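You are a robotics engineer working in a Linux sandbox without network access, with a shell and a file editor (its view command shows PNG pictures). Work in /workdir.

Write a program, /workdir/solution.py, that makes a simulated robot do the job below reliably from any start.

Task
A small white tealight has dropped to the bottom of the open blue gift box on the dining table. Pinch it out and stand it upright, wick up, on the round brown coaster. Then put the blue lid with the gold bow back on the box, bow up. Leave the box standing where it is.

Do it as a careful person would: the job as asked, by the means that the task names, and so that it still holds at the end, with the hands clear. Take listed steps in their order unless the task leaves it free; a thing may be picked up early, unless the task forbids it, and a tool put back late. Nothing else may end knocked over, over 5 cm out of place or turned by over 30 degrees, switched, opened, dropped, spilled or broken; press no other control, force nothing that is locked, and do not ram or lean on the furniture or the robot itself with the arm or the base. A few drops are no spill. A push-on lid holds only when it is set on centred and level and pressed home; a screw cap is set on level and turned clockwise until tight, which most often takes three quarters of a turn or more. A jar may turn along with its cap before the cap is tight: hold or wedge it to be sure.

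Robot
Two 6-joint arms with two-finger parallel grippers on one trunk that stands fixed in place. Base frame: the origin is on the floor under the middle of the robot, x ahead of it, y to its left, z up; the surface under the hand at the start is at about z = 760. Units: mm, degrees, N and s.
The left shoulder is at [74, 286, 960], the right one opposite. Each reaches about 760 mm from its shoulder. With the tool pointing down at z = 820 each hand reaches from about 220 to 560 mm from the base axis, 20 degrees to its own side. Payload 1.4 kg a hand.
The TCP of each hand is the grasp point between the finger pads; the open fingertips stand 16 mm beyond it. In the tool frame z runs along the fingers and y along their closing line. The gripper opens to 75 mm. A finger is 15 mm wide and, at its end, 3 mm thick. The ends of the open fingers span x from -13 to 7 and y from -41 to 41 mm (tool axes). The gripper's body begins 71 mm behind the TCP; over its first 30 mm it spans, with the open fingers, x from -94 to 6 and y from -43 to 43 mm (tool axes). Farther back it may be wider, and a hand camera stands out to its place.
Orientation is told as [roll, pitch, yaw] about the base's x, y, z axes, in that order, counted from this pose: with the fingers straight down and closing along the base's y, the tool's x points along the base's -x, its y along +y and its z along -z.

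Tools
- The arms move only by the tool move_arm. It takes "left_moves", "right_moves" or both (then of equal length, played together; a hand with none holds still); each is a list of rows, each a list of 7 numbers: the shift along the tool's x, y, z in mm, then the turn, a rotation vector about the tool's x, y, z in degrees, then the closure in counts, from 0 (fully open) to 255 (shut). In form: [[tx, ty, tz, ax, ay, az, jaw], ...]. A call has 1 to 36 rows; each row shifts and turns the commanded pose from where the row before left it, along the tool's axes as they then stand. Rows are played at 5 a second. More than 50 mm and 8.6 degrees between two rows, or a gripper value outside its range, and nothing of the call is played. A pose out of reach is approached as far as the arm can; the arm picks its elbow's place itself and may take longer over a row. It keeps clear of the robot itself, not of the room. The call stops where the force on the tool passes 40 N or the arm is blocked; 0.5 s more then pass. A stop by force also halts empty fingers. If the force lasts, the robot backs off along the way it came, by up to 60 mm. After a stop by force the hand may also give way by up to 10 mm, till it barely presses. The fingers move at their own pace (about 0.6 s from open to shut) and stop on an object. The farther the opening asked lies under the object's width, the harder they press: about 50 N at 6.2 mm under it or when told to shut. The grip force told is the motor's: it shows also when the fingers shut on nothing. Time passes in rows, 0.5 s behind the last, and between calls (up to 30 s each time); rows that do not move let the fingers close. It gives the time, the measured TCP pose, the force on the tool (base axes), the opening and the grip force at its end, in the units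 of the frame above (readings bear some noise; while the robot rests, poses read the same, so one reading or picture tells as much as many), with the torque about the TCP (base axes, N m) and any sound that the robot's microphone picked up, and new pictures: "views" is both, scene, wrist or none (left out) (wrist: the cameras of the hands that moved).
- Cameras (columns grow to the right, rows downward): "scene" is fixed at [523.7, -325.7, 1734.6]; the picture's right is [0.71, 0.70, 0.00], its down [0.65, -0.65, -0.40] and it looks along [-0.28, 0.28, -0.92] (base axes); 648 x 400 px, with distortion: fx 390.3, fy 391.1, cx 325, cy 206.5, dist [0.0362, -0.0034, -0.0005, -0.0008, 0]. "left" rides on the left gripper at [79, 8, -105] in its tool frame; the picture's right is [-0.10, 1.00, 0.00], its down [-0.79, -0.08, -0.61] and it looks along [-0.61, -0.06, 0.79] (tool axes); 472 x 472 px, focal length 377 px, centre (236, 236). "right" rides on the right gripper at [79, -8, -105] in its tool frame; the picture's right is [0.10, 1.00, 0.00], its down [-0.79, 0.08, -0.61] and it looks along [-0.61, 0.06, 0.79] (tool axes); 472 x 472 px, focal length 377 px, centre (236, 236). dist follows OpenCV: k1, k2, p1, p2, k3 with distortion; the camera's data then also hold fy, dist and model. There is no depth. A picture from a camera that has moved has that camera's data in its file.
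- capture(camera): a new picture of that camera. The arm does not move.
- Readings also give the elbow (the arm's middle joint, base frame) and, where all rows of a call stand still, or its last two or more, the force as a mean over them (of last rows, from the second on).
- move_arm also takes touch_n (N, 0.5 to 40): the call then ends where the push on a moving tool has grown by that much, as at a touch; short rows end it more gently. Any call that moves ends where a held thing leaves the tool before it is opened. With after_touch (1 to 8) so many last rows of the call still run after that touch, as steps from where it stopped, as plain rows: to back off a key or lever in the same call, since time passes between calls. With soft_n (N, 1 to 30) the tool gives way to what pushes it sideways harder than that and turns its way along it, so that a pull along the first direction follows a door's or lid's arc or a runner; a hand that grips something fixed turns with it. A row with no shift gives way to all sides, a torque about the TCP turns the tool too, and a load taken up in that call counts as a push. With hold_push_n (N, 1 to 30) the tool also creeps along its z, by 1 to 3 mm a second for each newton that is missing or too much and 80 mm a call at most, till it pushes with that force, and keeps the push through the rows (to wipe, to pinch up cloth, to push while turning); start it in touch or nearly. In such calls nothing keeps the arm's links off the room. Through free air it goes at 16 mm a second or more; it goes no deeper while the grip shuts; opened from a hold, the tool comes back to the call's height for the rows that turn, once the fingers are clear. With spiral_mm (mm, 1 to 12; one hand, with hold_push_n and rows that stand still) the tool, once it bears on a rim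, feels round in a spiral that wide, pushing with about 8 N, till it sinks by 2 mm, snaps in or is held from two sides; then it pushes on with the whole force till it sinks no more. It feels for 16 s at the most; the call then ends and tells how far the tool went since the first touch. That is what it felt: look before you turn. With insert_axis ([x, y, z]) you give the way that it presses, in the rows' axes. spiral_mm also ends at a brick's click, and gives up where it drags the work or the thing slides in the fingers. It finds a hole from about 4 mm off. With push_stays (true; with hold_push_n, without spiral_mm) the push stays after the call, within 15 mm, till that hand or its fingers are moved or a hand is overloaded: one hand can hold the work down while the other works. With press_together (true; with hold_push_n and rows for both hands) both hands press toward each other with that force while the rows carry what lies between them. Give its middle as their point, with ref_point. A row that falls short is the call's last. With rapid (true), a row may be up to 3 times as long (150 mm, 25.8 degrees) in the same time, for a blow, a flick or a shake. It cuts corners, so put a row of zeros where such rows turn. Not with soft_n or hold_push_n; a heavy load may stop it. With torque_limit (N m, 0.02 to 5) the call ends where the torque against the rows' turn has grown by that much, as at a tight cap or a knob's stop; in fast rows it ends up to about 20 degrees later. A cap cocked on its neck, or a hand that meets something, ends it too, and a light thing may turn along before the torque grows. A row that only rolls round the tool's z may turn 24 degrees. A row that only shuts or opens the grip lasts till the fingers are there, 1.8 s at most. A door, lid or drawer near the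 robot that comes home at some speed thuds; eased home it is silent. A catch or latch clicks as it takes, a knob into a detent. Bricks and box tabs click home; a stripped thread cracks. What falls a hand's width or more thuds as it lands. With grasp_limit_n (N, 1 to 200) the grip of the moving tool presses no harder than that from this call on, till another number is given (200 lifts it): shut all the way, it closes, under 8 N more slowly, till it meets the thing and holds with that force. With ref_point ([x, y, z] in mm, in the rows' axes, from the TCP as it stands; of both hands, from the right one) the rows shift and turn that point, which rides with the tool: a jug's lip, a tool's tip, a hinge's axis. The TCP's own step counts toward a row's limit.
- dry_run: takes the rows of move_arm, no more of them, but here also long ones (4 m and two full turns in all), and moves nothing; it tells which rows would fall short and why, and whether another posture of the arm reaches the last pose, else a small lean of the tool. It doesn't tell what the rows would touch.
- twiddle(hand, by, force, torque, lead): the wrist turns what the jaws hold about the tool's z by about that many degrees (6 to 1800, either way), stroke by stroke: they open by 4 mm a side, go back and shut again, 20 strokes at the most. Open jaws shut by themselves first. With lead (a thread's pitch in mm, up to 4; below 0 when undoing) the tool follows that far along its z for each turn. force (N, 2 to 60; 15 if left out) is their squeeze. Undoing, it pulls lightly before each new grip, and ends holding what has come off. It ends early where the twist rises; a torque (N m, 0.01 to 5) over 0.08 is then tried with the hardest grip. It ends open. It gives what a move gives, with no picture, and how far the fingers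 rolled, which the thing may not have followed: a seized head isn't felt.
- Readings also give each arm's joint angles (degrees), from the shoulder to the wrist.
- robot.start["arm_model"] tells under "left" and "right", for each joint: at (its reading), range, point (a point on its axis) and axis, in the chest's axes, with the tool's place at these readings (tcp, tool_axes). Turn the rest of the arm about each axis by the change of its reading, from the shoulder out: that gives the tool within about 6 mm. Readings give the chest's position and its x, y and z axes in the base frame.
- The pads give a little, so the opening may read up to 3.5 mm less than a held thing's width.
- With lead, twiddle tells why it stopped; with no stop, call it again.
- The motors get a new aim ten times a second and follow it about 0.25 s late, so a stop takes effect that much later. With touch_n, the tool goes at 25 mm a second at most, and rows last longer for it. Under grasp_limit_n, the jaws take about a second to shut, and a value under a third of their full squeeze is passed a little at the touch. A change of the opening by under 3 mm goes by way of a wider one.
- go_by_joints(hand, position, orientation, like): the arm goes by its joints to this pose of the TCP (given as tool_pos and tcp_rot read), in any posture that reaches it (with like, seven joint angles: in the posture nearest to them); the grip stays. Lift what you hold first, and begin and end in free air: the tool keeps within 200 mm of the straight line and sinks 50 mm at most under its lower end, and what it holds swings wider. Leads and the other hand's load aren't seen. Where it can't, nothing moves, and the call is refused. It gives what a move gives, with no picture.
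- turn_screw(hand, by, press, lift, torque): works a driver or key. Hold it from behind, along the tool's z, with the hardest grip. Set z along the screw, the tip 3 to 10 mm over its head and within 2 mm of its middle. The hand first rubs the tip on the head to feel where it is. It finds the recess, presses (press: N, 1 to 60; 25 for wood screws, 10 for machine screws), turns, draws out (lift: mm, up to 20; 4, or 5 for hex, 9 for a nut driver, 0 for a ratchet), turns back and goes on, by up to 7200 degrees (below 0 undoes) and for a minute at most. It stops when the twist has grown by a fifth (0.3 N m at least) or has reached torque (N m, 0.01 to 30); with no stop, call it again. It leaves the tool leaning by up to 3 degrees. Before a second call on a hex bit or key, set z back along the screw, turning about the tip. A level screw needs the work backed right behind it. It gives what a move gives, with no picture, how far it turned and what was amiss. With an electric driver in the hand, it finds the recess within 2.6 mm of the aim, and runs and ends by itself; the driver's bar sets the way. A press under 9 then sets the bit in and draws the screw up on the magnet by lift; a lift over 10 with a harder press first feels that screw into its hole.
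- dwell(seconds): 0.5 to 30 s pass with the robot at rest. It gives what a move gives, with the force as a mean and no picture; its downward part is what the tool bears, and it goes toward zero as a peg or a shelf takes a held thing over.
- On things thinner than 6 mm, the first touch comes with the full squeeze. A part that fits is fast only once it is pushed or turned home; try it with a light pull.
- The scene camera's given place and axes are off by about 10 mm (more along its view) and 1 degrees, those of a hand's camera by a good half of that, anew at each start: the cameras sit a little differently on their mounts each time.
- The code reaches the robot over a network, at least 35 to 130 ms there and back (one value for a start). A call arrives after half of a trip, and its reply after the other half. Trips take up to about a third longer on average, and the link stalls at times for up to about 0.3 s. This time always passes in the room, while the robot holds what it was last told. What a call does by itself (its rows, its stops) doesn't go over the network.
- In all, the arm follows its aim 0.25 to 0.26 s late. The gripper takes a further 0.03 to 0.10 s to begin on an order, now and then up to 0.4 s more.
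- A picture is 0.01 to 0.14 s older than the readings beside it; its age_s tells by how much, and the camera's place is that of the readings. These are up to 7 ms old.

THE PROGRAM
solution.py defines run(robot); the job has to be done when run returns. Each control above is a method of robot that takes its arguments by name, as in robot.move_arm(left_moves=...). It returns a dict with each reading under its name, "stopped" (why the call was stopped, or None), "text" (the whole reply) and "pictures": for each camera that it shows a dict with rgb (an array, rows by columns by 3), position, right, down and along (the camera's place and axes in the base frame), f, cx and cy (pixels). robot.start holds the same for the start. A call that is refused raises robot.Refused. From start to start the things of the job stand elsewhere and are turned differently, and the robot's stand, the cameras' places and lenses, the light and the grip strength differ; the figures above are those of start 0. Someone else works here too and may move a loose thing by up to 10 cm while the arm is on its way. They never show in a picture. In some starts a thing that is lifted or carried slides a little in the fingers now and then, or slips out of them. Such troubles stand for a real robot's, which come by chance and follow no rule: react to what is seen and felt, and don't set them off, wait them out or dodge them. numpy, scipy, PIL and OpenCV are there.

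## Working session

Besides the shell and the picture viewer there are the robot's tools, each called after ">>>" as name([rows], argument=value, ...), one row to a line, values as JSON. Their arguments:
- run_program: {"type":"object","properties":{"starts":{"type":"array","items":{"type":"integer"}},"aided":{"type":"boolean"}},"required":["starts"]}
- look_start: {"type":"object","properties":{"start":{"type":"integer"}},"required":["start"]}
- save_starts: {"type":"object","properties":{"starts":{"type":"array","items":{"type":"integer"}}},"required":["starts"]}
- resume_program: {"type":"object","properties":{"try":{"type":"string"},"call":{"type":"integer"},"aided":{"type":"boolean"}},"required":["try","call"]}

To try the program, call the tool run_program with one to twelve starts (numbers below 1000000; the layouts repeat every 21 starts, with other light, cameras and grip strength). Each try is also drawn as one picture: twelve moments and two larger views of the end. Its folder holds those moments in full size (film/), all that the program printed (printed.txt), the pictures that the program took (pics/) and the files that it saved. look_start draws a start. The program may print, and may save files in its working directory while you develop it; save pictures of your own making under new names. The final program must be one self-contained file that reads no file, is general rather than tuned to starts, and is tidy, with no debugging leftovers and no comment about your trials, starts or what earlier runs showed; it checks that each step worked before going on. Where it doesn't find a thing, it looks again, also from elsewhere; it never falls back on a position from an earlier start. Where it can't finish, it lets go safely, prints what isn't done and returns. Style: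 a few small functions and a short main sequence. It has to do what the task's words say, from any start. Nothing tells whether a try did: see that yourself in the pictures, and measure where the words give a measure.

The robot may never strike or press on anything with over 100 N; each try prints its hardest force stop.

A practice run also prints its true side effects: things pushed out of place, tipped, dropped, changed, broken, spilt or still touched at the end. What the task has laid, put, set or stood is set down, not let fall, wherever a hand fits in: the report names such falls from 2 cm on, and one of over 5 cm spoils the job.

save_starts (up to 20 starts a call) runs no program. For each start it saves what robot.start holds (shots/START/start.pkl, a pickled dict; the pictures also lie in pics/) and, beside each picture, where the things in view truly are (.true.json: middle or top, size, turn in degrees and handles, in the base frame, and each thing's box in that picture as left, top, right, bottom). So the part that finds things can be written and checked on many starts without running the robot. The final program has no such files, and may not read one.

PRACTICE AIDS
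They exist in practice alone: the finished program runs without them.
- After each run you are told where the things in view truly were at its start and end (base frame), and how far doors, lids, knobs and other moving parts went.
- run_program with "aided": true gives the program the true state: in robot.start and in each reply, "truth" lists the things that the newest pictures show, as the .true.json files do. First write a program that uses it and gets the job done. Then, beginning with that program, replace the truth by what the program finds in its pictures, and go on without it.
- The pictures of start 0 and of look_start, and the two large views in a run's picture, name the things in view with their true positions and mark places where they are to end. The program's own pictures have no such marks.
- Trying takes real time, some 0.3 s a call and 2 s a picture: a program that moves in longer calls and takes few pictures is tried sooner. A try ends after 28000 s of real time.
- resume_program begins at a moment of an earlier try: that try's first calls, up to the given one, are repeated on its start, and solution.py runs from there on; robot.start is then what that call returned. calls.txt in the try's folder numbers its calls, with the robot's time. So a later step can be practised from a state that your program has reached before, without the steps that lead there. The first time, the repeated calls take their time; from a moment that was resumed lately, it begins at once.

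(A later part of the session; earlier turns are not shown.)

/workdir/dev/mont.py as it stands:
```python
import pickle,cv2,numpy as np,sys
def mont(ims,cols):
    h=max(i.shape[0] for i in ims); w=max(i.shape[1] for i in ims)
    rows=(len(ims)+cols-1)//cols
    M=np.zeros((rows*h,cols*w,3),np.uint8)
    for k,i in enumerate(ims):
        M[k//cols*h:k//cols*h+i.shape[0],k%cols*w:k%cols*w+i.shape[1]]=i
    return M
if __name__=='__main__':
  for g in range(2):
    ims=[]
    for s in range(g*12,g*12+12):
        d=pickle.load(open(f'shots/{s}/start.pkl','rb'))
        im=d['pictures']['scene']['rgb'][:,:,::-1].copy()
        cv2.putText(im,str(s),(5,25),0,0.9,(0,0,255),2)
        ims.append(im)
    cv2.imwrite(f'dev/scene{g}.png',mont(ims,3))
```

View /workdir/dev/scene0.png

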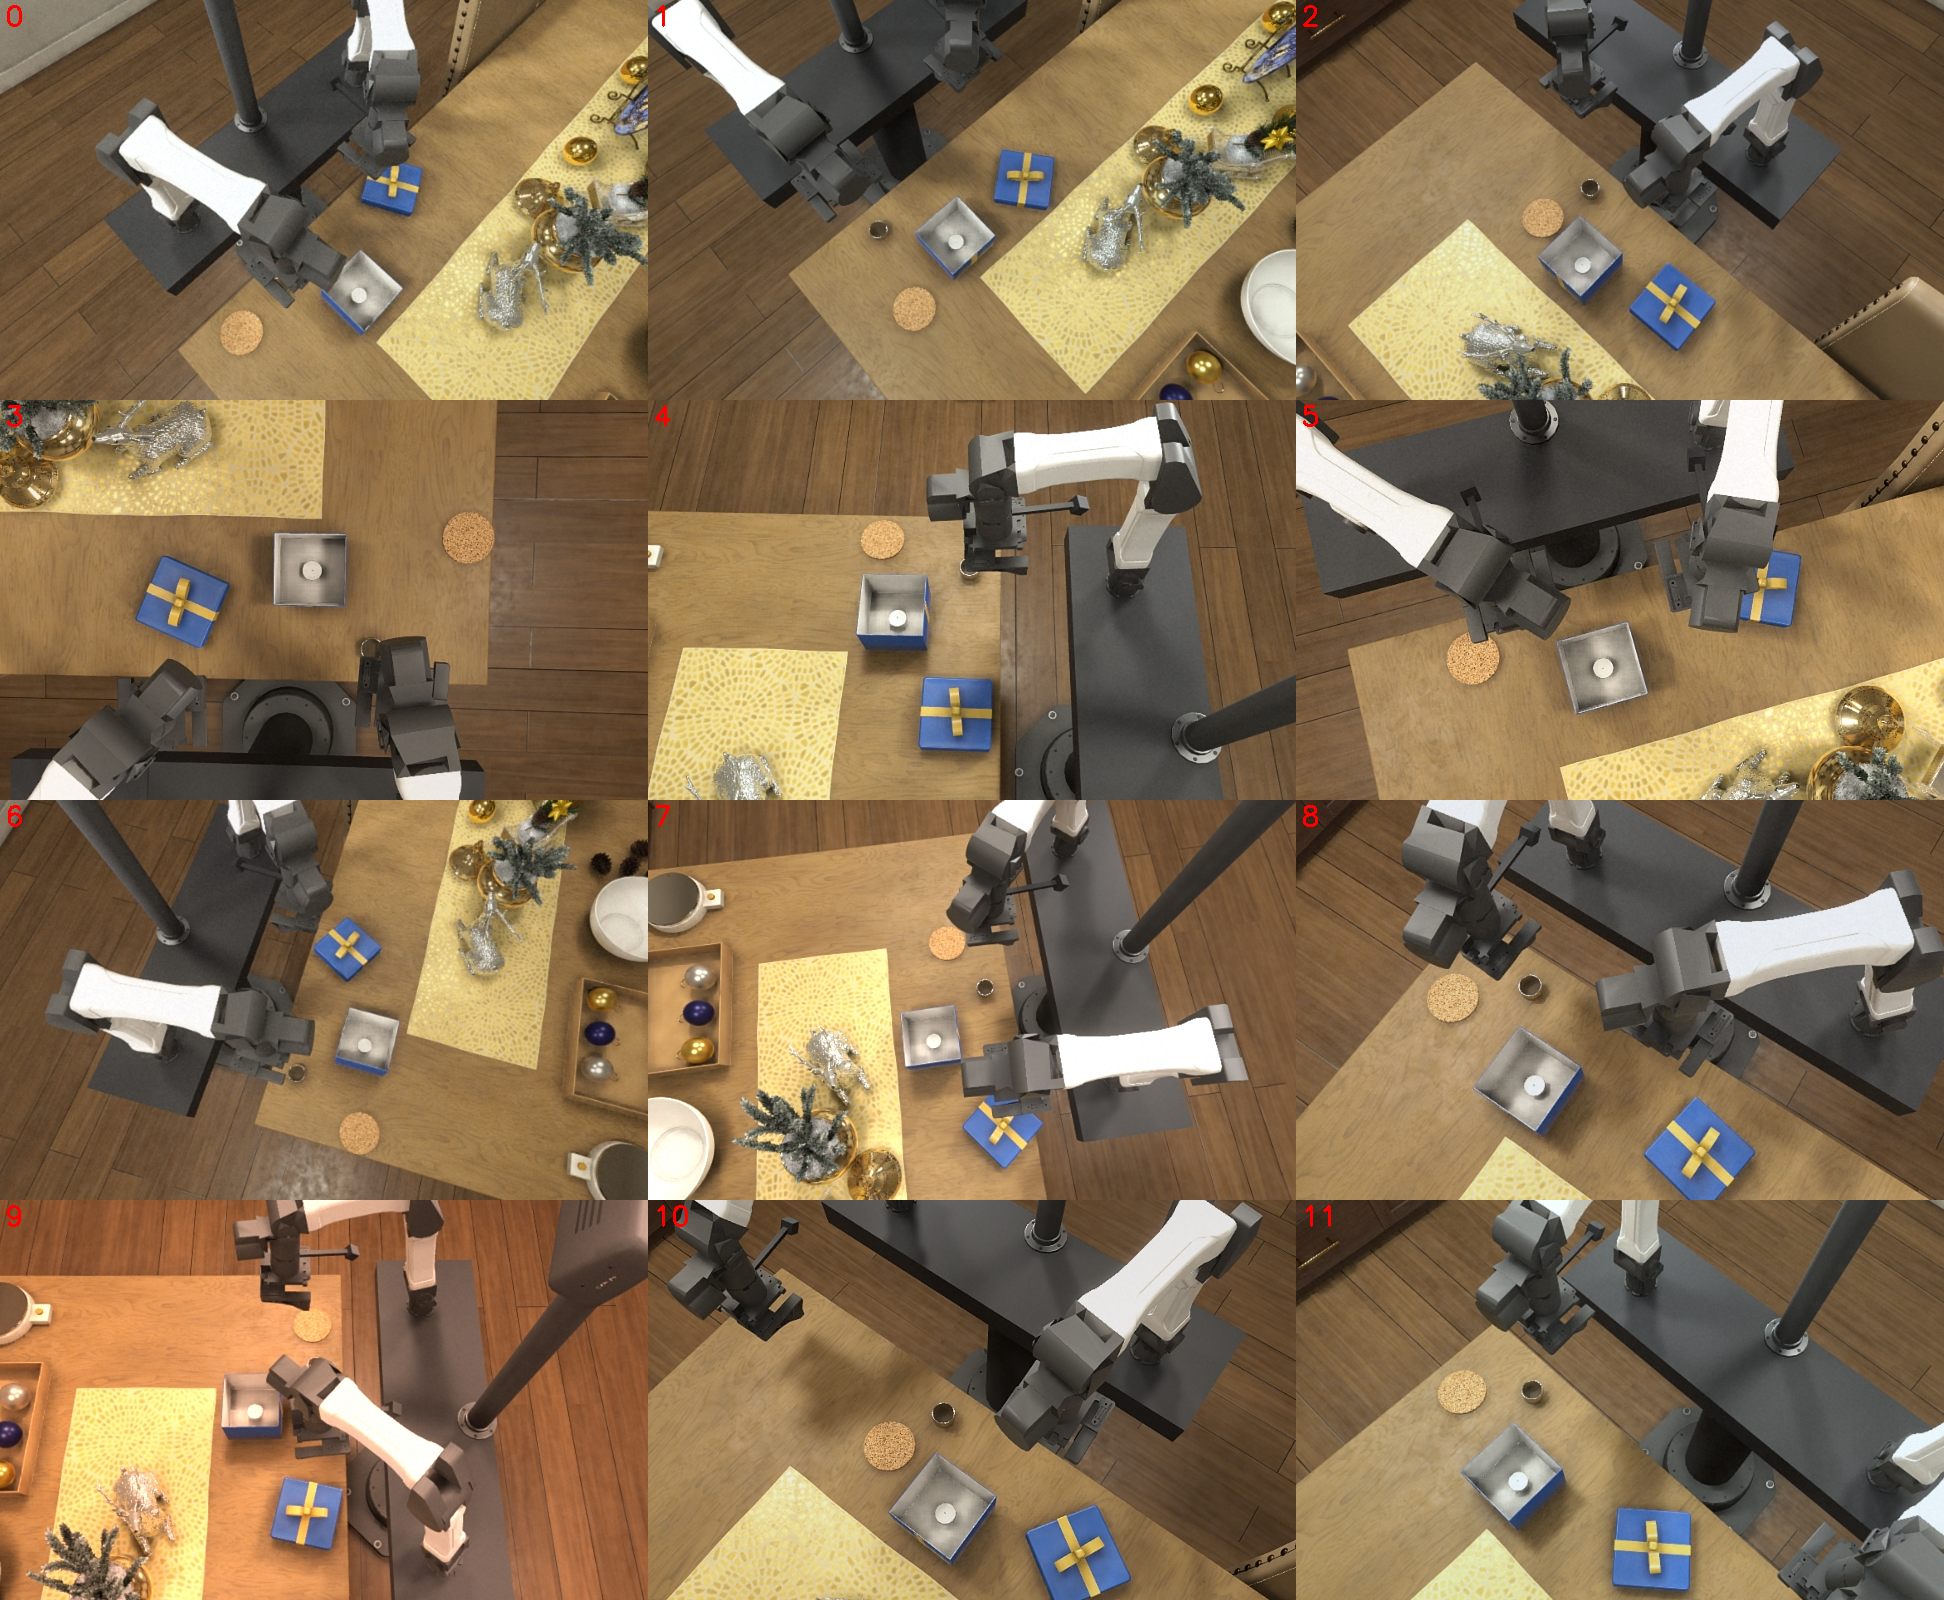

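View /workdir/dev/scene1.png

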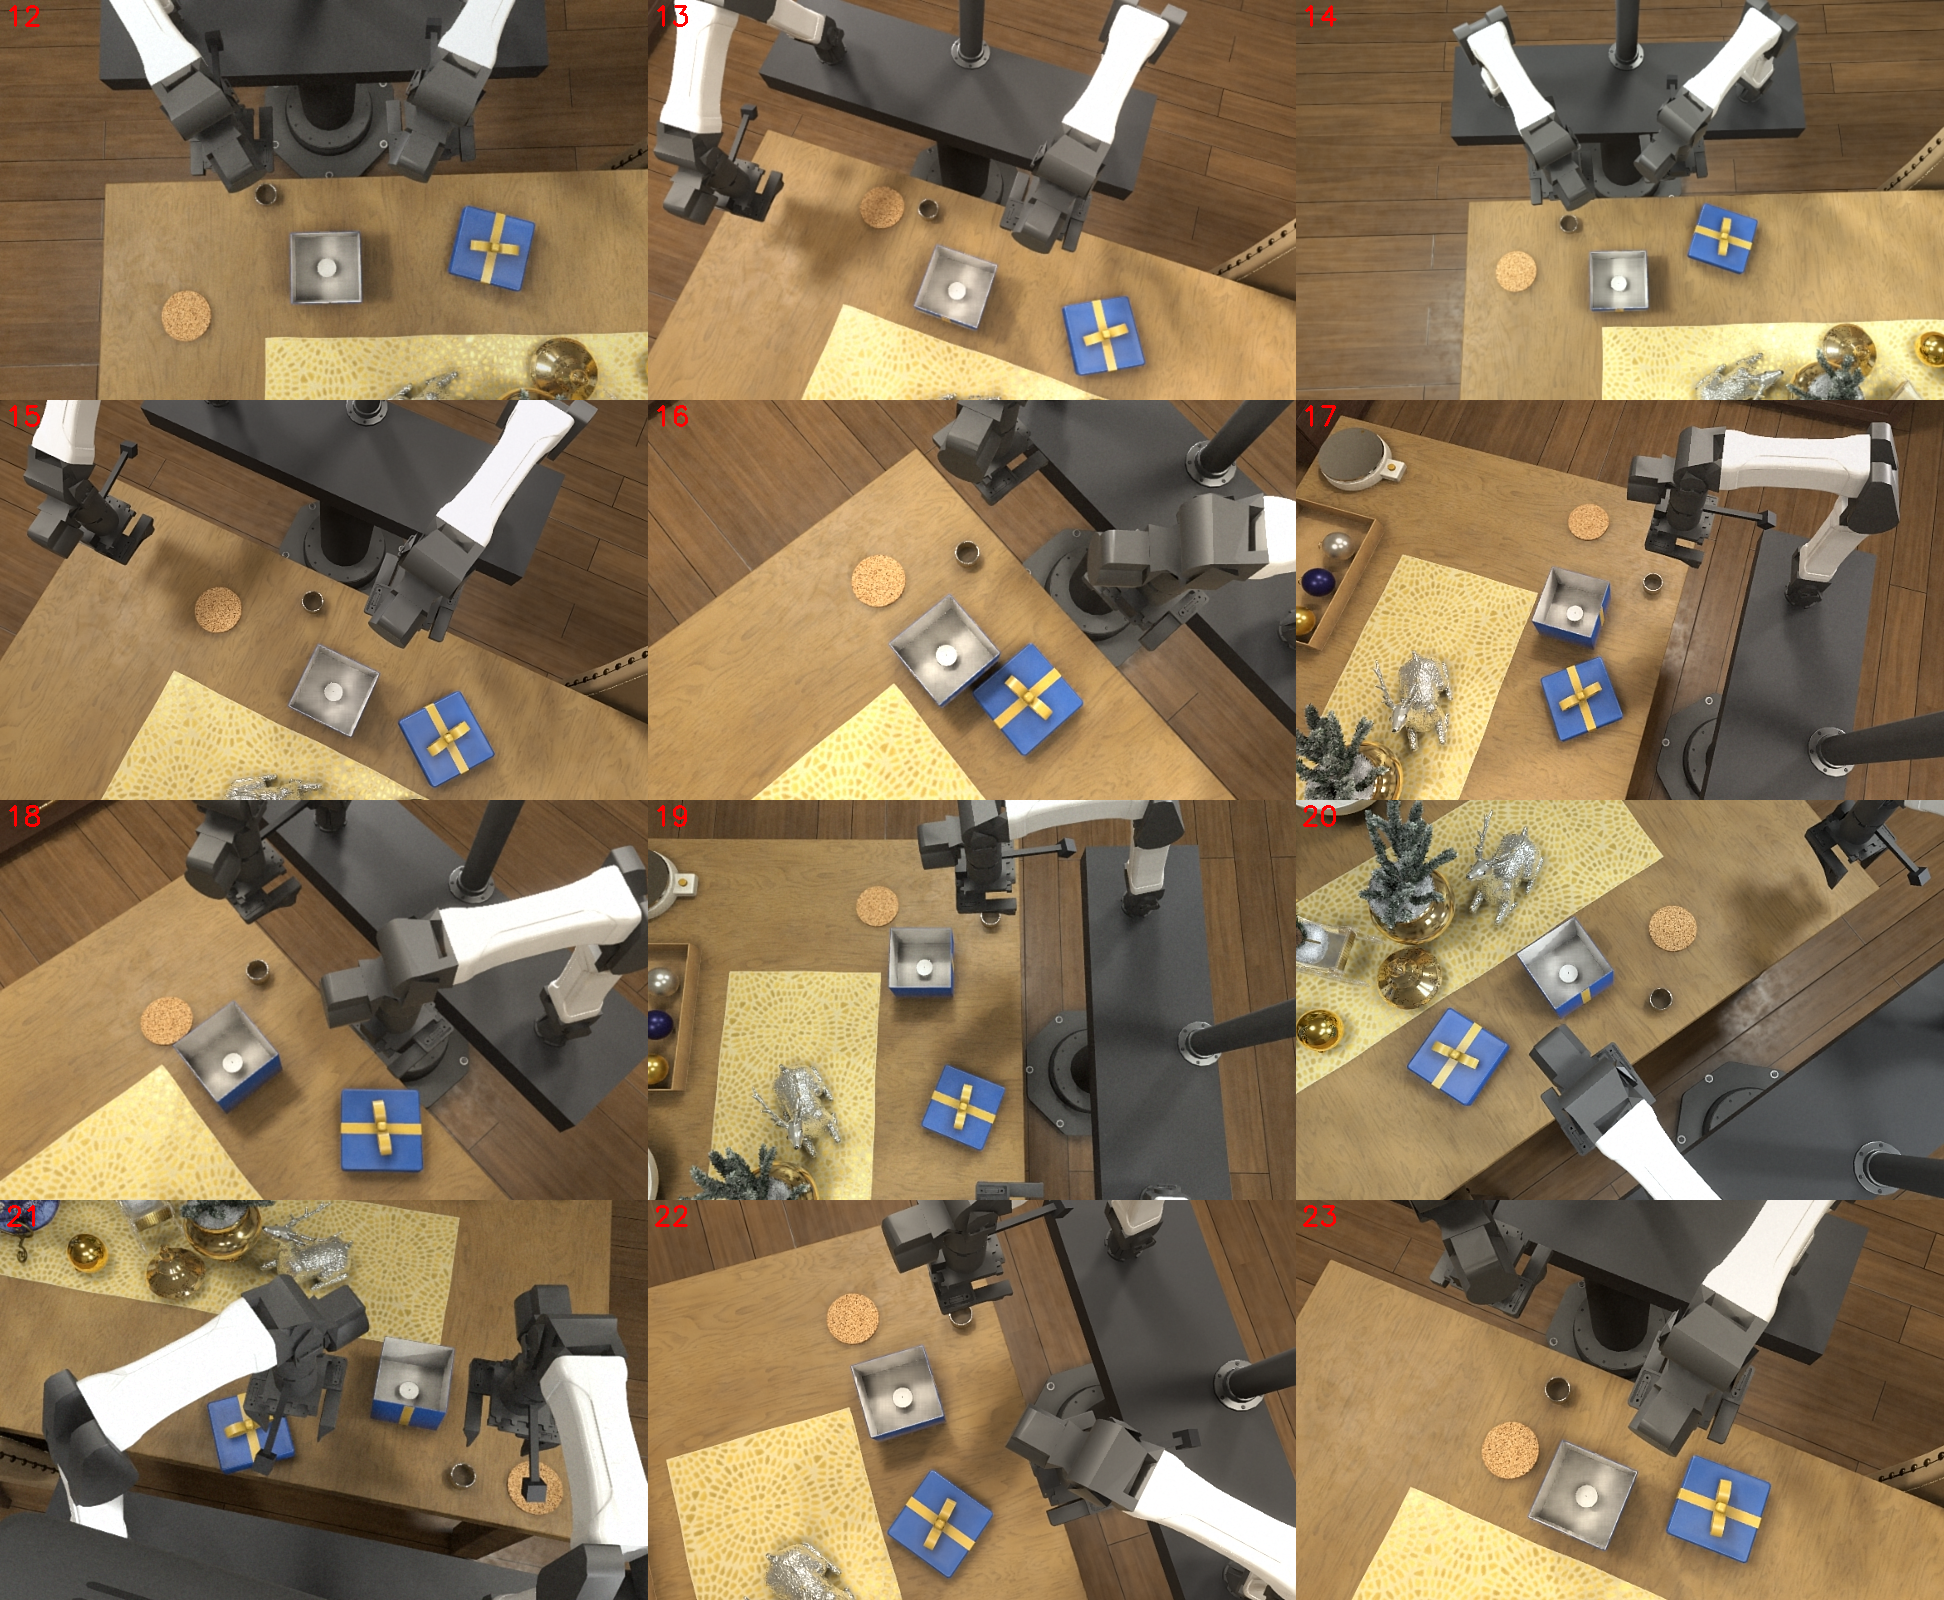

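```bash
cd /workdir; python3 -c "
import json,pickle
for s in range(40):
    d=pickle.load(open(f'shots/{s}/start.pkl','rb'))
    t=json.load(open(f'shots/{s}/pics/000_scene.true.json'))['things']
    print(s,d['left_tool_pos'],d['right_tool_pos'],d['scene']['position'] if 'scene' in d else d['pictures']['scene']['position'])
    if s<23:
      for x in t:
        if 'centre' in x: print('    ',x['name'],x['centre'],x['size'],x['yaw'],x['tilt'],x['foot_top_z'], 'box' in x)
"
```

```text
0 [268.0, 56.5, 1014.0] [322.6, -225.4, 1013.3] [ 523.7 -325.7 1734.6]
     tealight [470.0, -127.0, 772.0] [38.0, 38.0, 17.0] -90.0 0 [764.0, 781.0] True
     box lid [334.0, 157.0, 786.0] [139.0, 139.0, 52.0] 117.0 0 [760.0, 812.0] True
     gift box [470.0, -127.0, 808.0] [131.0, 131.0, 97.0] -90.0 0 [760.0, 857.0] True
     napkin ring [320.0, -247.0, 774.0] [46.0, 46.0, 28.0] -90.0 0 [760.0, 788.0] False
     coaster [329.0, -381.0, 763.0] [100.0, 100.0, 6.0] 41.0 0 [760.0, 766.0] True
1 [267.3, 59.9, 1013.9] [311.2, -280.2, 1013.0] [ 692.6 -280.7 1721.2]
     tealight [520.0, -162.0, 772.0] [38.0, 38.0, 17.0] -90.0 0 [764.0, 781.0] True
     box lid [517.0, 78.0, 786.0] [139.0, 139.0, 52.0] 38.0 0 [760.0, 812.0] True
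     gift box [520.0, -162.0, 808.0] [131.0, 131.0, 97.0] -90.0 0 [760.0, 857.0] True
     napkin ring [370.0, -282.0, 774.0] [46.0, 46.0, 28.0] -90.0 0 [760.0, 788.0] True
     coaster [570.0, -339.0, 763.0] [100.0, 100.0, 6.0] 52.0 0 [760.0, 766.0] True
2 [302.6, 256.3, 1013.6] [271.0, -32.3, 1013.0] [ 721.3  473.7 1989.8]
     tealight [520.0, 162.0, 772.0] [38.0, 38.0, 17.0] -90.0 0 [764.0, 781.0] True
     box lid [452.0, 375.0, 786.0] [139.0, 139.0, 52.0] -178.0 0 [760.0, 812.0] True
     gift box [520.0, 162.0, 808.0] [131.0, 131.0, 97.0] -90.0 0 [760.0, 857.0] True
     napkin ring [370.0, 42.0, 774.0] [46.0, 46.0, 28.0] -90.0 0 [760.0, 788.0] True
     coaster [498.0, 6.0, 763.0] [100.0, 100.0, 6.0] -14.0 0 [760.0, 766.0] True
3 [263.5, 74.8, 1013.2] [300.4, -254.4, 1013.2] [ 506.5 -170.7 1836. ]
     tealight [520.0, -110.0, 772.0] [38.0, 38.0, 17.0] -90.0 0 [764.0, 781.0] True
     box lid [454.0, 143.0, 786.0] [139.0, 139.0, 52.0] -23.0 0 [760.0, 812.0] True
     gift box [520.0, -110.0, 808.0] [131.0, 131.0, 97.0] -90.0 0 [760.0, 857.0] True
     napkin ring [370.0, -230.0, 774.0] [46.0, 46.0, 28.0] -90.0 0 [760.0, 788.0] True
     coaster [589.0, -412.0, 763.0] [100.0, 100.0, 6.0] -94.0 0 [760.0, 766.0] True
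4 [305.8, 299.8, 1013.5] [272.8, -286.2, 1013.3] [ 338.5  156.  1854.6]
     tealight [520.0, -247.0, 772.0] [38.0, 38.0, 17.0] -90.0 0 [764.0, 781.0] True
     box lid [388.0, -48.0, 786.0] [139.0, 139.0, 52.0] 89.0 0 [760.0, 812.0] True
     gift box [520.0, -247.0, 808.0] [131.0, 131.0, 97.0] -90.0 0 [760.0, 857.0] True
     napkin ring [370.0, -367.0, 774.0] [46.0, 46.0, 28.0] -90.0 0 [760.0, 788.0] True
     coaster [571.0, -443.0, 763.0] [100.0, 100.0, 6.0] -70.0 0 [760.0, 766.0] True
5 [282.2, 178.2, 1013.1] [255.7, -96.7, 1012.6] [ 433.9   27.4 1798.4]
     tealight [417.0, 0.0, 772.0] [38.0, 38.0, 17.0] -90.0 0 [764.0, 781.0] True
     box lid [345.0, 329.0, 786.0] [139.0, 139.0, 52.0] -116.0 0 [760.0, 812.0] True
     gift box [417.0, 0.0, 808.0] [131.0, 131.0, 97.0] -90.0 0 [760.0, 857.0] True
     napkin ring [267.0, -120.0, 774.0] [46.0, 46.0, 28.0] -90.0 0 [760.0, 788.0] False
     coaster [332.0, -233.0, 763.0] [100.0, 100.0, 6.0] -38.0 0 [760.0, 766.0] True
6 [268.4, 55.0, 1013.7] [292.1, -261.6, 1013.1] [ 469.  -383.  1773.6]
     tealight [520.0, -143.0, 772.0] [38.0, 38.0, 17.0] -90.0 0 [764.0, 781.0] True
     box lid [404.0, 117.0, 786.0] [139.0, 139.0, 52.0] 60.0 0 [760.0, 812.0] True
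     gift box [520.0, -143.0, 808.0] [131.0, 131.0, 97.0] -90.0 0 [760.0, 857.0] True
     napkin ring [370.0, -263.0, 774.0] [46.0, 46.0, 28.0] -90.0 0 [760.0, 788.0] True
     coaster [561.0, -358.0, 763.0] [100.0, 100.0, 6.0] 25.0 0 [760.0, 766.0] True
7 [267.7, 290.6, 1012.7] [270.7, -33.5, 1013.4] [ 378.9  338.9 1758.2]
     tealight [470.0, 151.0, 772.0] [38.0, 38.0, 17.0] -90.0 0 [764.0, 781.0] True
     box lid [329.0, 377.0, 786.0] [139.0, 139.0, 52.0] 39.0 0 [760.0, 812.0] True
     gift box [470.0, 151.0, 808.0] [131.0, 131.0, 97.0] -90.0 0 [760.0, 857.0] True
     napkin ring [320.0, 31.0, 774.0] [46.0, 46.0, 28.0] -90.0 0 [760.0, 788.0] True
     coaster [404.0, -117.0, 763.0] [100.0, 100.0, 6.0] 112.0 0 [760.0, 766.0] True
8 [271.5, 37.6, 1014.2] [303.0, -252.7, 1013.5] [ 524.9   98.9 1769. ]
     tealight [470.0, -133.0, 772.0] [38.0, 38.0, 17.0] -90.0 0 [764.0, 781.0] True
     box lid [407.0, 178.0, 786.0] [139.0, 139.0, 52.0] 169.0 0 [760.0, 812.0] True
     gift box [470.0, -133.0, 808.0] [131.0, 131.0, 97.0] -90.0 0 [760.0, 857.0] True
     napkin ring [320.0, -253.0, 774.0] [46.0, 46.0, 28.0] -90.0 0 [760.0, 788.0] True
     coaster [418.0, -371.0, 763.0] [100.0, 100.0, 6.0] -49.0 0 [760.0, 766.0] True
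9 [265.1, 68.4, 1013.6] [338.5, -249.2, 1013.6] [ 306.5  400.7 2030. ]
     tealight [470.0, -57.0, 772.0] [38.0, 38.0, 17.0] -90.0 0 [764.0, 781.0] True
     box lid [343.0, 191.0, 786.0] [139.0, 139.0, 52.0] -13.0 0 [760.0, 812.0] True
     gift box [470.0, -57.0, 808.0] [131.0, 131.0, 97.0] -90.0 0 [760.0, 857.0] True
     napkin ring [320.0, -177.0, 774.0] [46.0, 46.0, 28.0] -90.0 0 [760.0, 788.0] True
     coaster [329.0, -302.0, 763.0] [100.0, 100.0, 6.0] -96.0 0 [760.0, 766.0] True
10 [307.9, 250.0, 1013.6] [398.1, -302.7, 884.6] [ 643.9  319.8 1758.3]
     tealight [520.0, 170.0, 772.0] [38.0, 38.0, 17.0] -90.0 0 [764.0, 781.0] True
     box lid [441.0, 402.0, 786.0] [139.0, 139.0, 52.0] -33.0 0 [760.0, 812.0] True
     gift box [520.0, 170.0, 808.0] [131.0, 131.0, 97.0] -90.0 0 [760.0, 857.0] True
     napkin ring [370.0, 50.0, 774.0] [46.0, 46.0, 28.0] -90.0 0 [760.0, 788.0] True
     coaster [479.0, 1.0, 763.0] [100.0, 100.0, 6.0] 153.0 0 [760.0, 766.0] True
11 [305.7, 300.1, 1012.2] [276.5, -281.7, 1013.0] [ 587.2  128.6 1792.6]
     tealight [520.0, -196.0, 772.0] [38.0, 38.0, 17.0] -90.0 0 [764.0, 781.0] True
     box lid [436.0, 78.0, 786.0] [139.0, 139.0, 52.0] 39.0 0 [760.0, 812.0] True
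     gift box [520.0, -196.0, 808.0] [131.0, 131.0, 97.0] -90.0 0 [760.0, 857.0] True
     napkin ring [370.0, -316.0, 774.0] [46.0, 46.0, 28.0] -90.0 0 [760.0, 788.0] True
     coaster [469.0, -428.0, 763.0] [100.0, 100.0, 6.0] 5.0 0 [760.0, 766.0] True
12 [290.0, 164.0, 1013.7] [305.3, -131.4, 1013.2] [ 550.8   29.9 1855.7]
     tealight [536.0, 0.0, 772.0] [38.0, 38.0, 17.0] -90.0 0 [764.0, 781.0] True
     box lid [504.0, 328.0, 786.0] [139.0, 139.0, 52.0] 74.0 0 [760.0, 812.0] True
     gift box [536.0, 0.0, 808.0] [131.0, 131.0, 97.0] -90.0 0 [760.0, 857.0] True
     napkin ring [386.0, -120.0, 774.0] [46.0, 46.0, 28.0] -90.0 0 [760.0, 788.0] True
     coaster [625.0, -285.0, 763.0] [100.0, 100.0, 6.0] -2.0 0 [760.0, 766.0] True
13 [298.8, 256.5, 1012.8] [397.4, -298.2, 884.5] [ 597.3  206.5 1803.4]
     tealight [470.0, 145.0, 772.0] [38.0, 38.0, 17.0] -90.0 0 [764.0, 781.0] True
     box lid [458.0, 462.0, 786.0] [139.0, 139.0, 52.0] 118.0 0 [760.0, 812.0] True
     gift box [470.0, 145.0, 808.0] [131.0, 131.0, 97.0] -90.0 0 [760.0, 857.0] True
     coaster [345.0, -79.0, 763.0] [100.0, 100.0, 6.0] 108.0 0 [760.0, 766.0] True
     napkin ring [320.0, 25.0, 774.0] [46.0, 46.0, 28.0] -90.0 0 [760.0, 788.0] True
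14 [260.3, 78.8, 1014.0] [299.2, -145.0, 1013.3] [ 667.5  -28.  2121.3]
     tealight [520.0, -34.0, 772.0] [38.0, 38.0, 17.0] -90.0 0 [764.0, 781.0] True
     box lid [416.0, 226.0, 786.0] [139.0, 139.0, 52.0] -20.0 0 [760.0, 812.0] True
     gift box [520.0, -34.0, 808.0] [131.0, 131.0, 97.0] -90.0 0 [760.0, 857.0] True
     napkin ring [370.0, -154.0, 774.0] [46.0, 46.0, 28.0] -90.0 0 [760.0, 788.0] True
     coaster [482.0, -285.0, 763.0] [100.0, 100.0, 6.0] -150.0 0 [760.0, 766.0] True
15 [312.6, 240.4, 1013.4] [396.7, -303.4, 884.4] [ 576.2  200.1 1817.4]
     tealight [520.0, 192.0, 772.0] [38.0, 38.0, 17.0] -90.0 0 [764.0, 781.0] True
     box lid [505.0, 431.0, 786.0] [139.0, 139.0, 52.0] -38.0 0 [760.0, 812.0] True
     gift box [520.0, 192.0, 808.0] [131.0, 131.0, 97.0] -90.0 0 [760.0, 857.0] True
     coaster [469.0, -104.0, 763.0] [100.0, 100.0, 6.0] 157.0 0 [760.0, 766.0] True
     napkin ring [370.0, 72.0, 774.0] [46.0, 46.0, 28.0] -90.0 0 [760.0, 788.0] True
16 [256.5, 91.6, 1012.4] [275.6, -188.1, 1013.2] [ 572.8   72.9 1715.3]
     tealight [520.0, -52.0, 772.0] [38.0, 38.0, 17.0] -90.0 0 [764.0, 781.0] True
     box lid [461.0, 97.0, 786.0] [139.0, 139.0, 52.0] 90.0 0 [760.0, 812.0] True
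     gift box [520.0, -52.0, 808.0] [131.0, 131.0, 97.0] -90.0 0 [760.0, 857.0] True
     napkin ring [370.0, -172.0, 774.0] [46.0, 46.0, 28.0] -90.0 0 [760.0, 788.0] True
     coaster [526.0, -242.0, 763.0] [100.0, 100.0, 6.0] 148.0 0 [760.0, 766.0] True
17 [305.8, 297.9, 1013.2] [290.2, -267.2, 1012.7] [ 305.8  165.4 1817.2]
     tealight [520.0, -148.0, 772.0] [38.0, 38.0, 17.0] -90.0 0 [764.0, 781.0] True
     box lid [446.0, 29.0, 786.0] [139.0, 139.0, 52.0] 37.0 0 [760.0, 812.0] True
     gift box [520.0, -148.0, 808.0] [131.0, 131.0, 97.0] -90.0 0 [760.0, 857.0] True
     napkin ring [370.0, -268.0, 774.0] [46.0, 46.0, 28.0] -90.0 0 [760.0, 788.0] True
     coaster [566.0, -387.0, 763.0] [100.0, 100.0, 6.0] 11.0 0 [760.0, 766.0] True
18 [296.0, 153.6, 1013.4] [298.1, -148.5, 1013.7] [ 585.5  295.6 1742.9]
     tealight [520.0, -37.0, 772.0] [38.0, 38.0, 17.0] -90.0 0 [764.0, 781.0] True
     box lid [393.0, 230.0, 786.0] [139.0, 139.0, 52.0] 49.0 0 [760.0, 812.0] True
     gift box [520.0, -37.0, 808.0] [131.0, 131.0, 97.0] -90.0 0 [760.0, 857.0] True
     napkin ring [370.0, -157.0, 774.0] [46.0, 46.0, 28.0] -90.0 0 [760.0, 788.0] True
     coaster [566.0, -193.0, 763.0] [100.0, 100.0, 6.0] 3.0 0 [760.0, 766.0] True
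19 [306.0, 300.0, 1013.2] [338.3, -257.7, 1013.3] [ 395.8  113.5 1839.3]
     tealight [520.0, -183.0, 772.0] [38.0, 38.0, 17.0] -90.0 0 [764.0, 781.0] True
     box lid [430.0, 125.0, 786.0] [139.0, 139.0, 52.0] 68.0 0 [760.0, 812.0] True
     gift box [520.0, -183.0, 808.0] [131.0, 131.0, 97.0] -90.0 0 [760.0, 857.0] True
     napkin ring [370.0, -303.0, 774.0] [46.0, 46.0, 28.0] -90.0 0 [760.0, 788.0] True
     coaster [635.0, -336.0, 763.0] [100.0, 100.0, 6.0] -95.0 0 [760.0, 766.0] True
20 [277.5, 327.9, 1012.3] [397.9, -297.3, 884.5] [ 283.5  322.6 1828.6]
     tealight [570.0, 237.0, 772.0] [38.0, 38.0, 17.0] -90.0 0 [764.0, 781.0] True
     box lid [554.0, 503.0, 786.0] [139.0, 139.0, 52.0] 23.0 0 [760.0, 812.0] True
     gift box [570.0, 237.0, 808.0] [131.0, 131.0, 97.0] -90.0 0 [760.0, 857.0] True
     napkin ring [420.0, 117.0, 774.0] [46.0, 46.0, 28.0] -90.0 0 [760.0, 788.0] True
     coaster [530.0, 4.0, 763.0] [100.0, 100.0, 6.0] -5.0 0 [760.0, 766.0] True
21 [270.6, 41.8, 1014.2] [306.1, -247.6, 1013.2] [  37.4  -60.5 1748.8]
     tealight [470.0, -127.0, 772.0] [38.0, 38.0, 17.0] -90.0 0 [764.0, 781.0] True
     box lid [334.0, 157.0, 786.0] [139.0, 139.0, 52.0] 117.0 0 [760.0, 812.0] True
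     gift box [470.0, -127.0, 808.0] [131.0, 131.0, 97.0] -90.0 0 [760.0, 857.0] True
     napkin ring [320.0, -247.0, 774.0] [46.0, 46.0, 28.0] -90.0 0 [760.0, 788.0] True
     coaster [329.0, -381.0, 763.0] [100.0, 100.0, 6.0] 41.0 0 [760.0, 766.0] True
22 [270.8, 41.6, 1014.0] [327.4, -264.8, 1013.4] [ 449.7   15.5 1773. ]
     tealight [520.0, -162.0, 772.0] [38.0, 38.0, 17.0] -90.0 0 [764.0, 781.0] True
     box lid [517.0, 78.0, 786.0] [139.0, 139.0, 52.0] 38.0 0 [760.0, 812.0] True
     gift box [520.0, -162.0, 808.0] [131.0, 131.0, 97.0] -90.0 0 [760.0, 857.0] True
     napkin ring [370.0, -282.0, 774.0] [46.0, 46.0, 28.0] -90.0 0 [760.0, 788.0] True
     coaster [570.0, -339.0, 763.0] [100.0, 100.0, 6.0] 52.0 0 [760.0, 766.0] True
23 [308.8, 248.5, 1013.5] [268.7, -44.2, 1012.6] [ 534.1  232.  1713.5]
24 [266.9, 61.3, 1013.7] [296.5, -258.7, 1013.4] [ 463.   175.7 1793.5]
25 [305.6, 298.0, 1013.4] [304.5, -403.1, 1014.0] [  84.1 -116.1 1837.8]
26 [287.9, 167.3, 1013.5] [261.1, -81.6, 1013.4] [ 473.9  -33.9 1785.1]
27 [272.1, 26.2, 1012.6] [306.7, -245.2, 1013.3] [ 460.5  198.1 1769.4]
28 [307.5, 248.4, 1013.1] [396.7, -301.9, 884.6] [ 546.9  285.5 1761.5]
29 [306.3, 299.9, 1013.0] [334.5, -253.9, 1013.3] [ 533.6   89.1 1791.1]
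30 [265.0, 68.9, 1013.7] [283.2, -172.2, 1013.4] [ 402.7  -42.8 1754.5]
31 [299.8, 259.1, 1013.5] [398.2, -302.5, 884.5] [ 588.    36.3 1801.1]
32 [305.4, 297.7, 1012.3] [284.3, -274.1, 1013.4] [ 275.4 -261.  2172.2]
33 [306.9, 131.2, 1014.3] [305.9, -133.8, 1013.5] [ 350.9  361.9 1795.2]
34 [311.0, 306.7, 1013.4] [397.4, -301.7, 884.4] [ 283.1  187.7 1846.1]
35 [264.1, 72.1, 1013.4] [284.8, -171.9, 1012.8] [ 591.8  -26.4 1779.5]
36 [287.0, 301.9, 1012.8] [396.8, -297.3, 884.5] [ 421.4 -173.7 1783.5]
37 [266.7, 55.7, 1013.0] [279.0, -182.9, 1013.3] [ 440.6  -12.4 1744.2]
38 [305.7, 300.3, 1013.6] [312.9, -240.3, 1013.1] [ 401.2 -225.1 1841.5]
39 [302.1, 138.3, 1013.7] [253.3, -103.3, 1013.3] [ 501.6  334.1 2116.1]
```

```bash
cd /workdir; python3 - <<'E'
import sys; sys.path.insert(0,'dev')
from mont import *
ims=[]
for s in [1,2,3,5,7,8,9,10]:
    d=pickle.load(open(f'shots/{s}/start.pkl','rb'))
    for c in ['left','right']:
        im=d['pictures'][c]['rgb'][:,:,::-1].copy()
        cv2.putText(im,f'{s}{c}',(5,25),0,0.9,(0,0,255),2)
        ims.append(im)
cv2.imwrite('dev/w.png',mont(ims,4))
d=pickle.load(open(f'shots/0/start.pkl','rb'))
im=d['pictures']['left']['rgb'][:,:,::-1]
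cv2.imwrite('dev/a.png',cv2.resize(im[0:240,220:460],None,fx=4,fy=4,interpolation=cv2.INTER_CUBIC))
E
```

```text
(no output)
```

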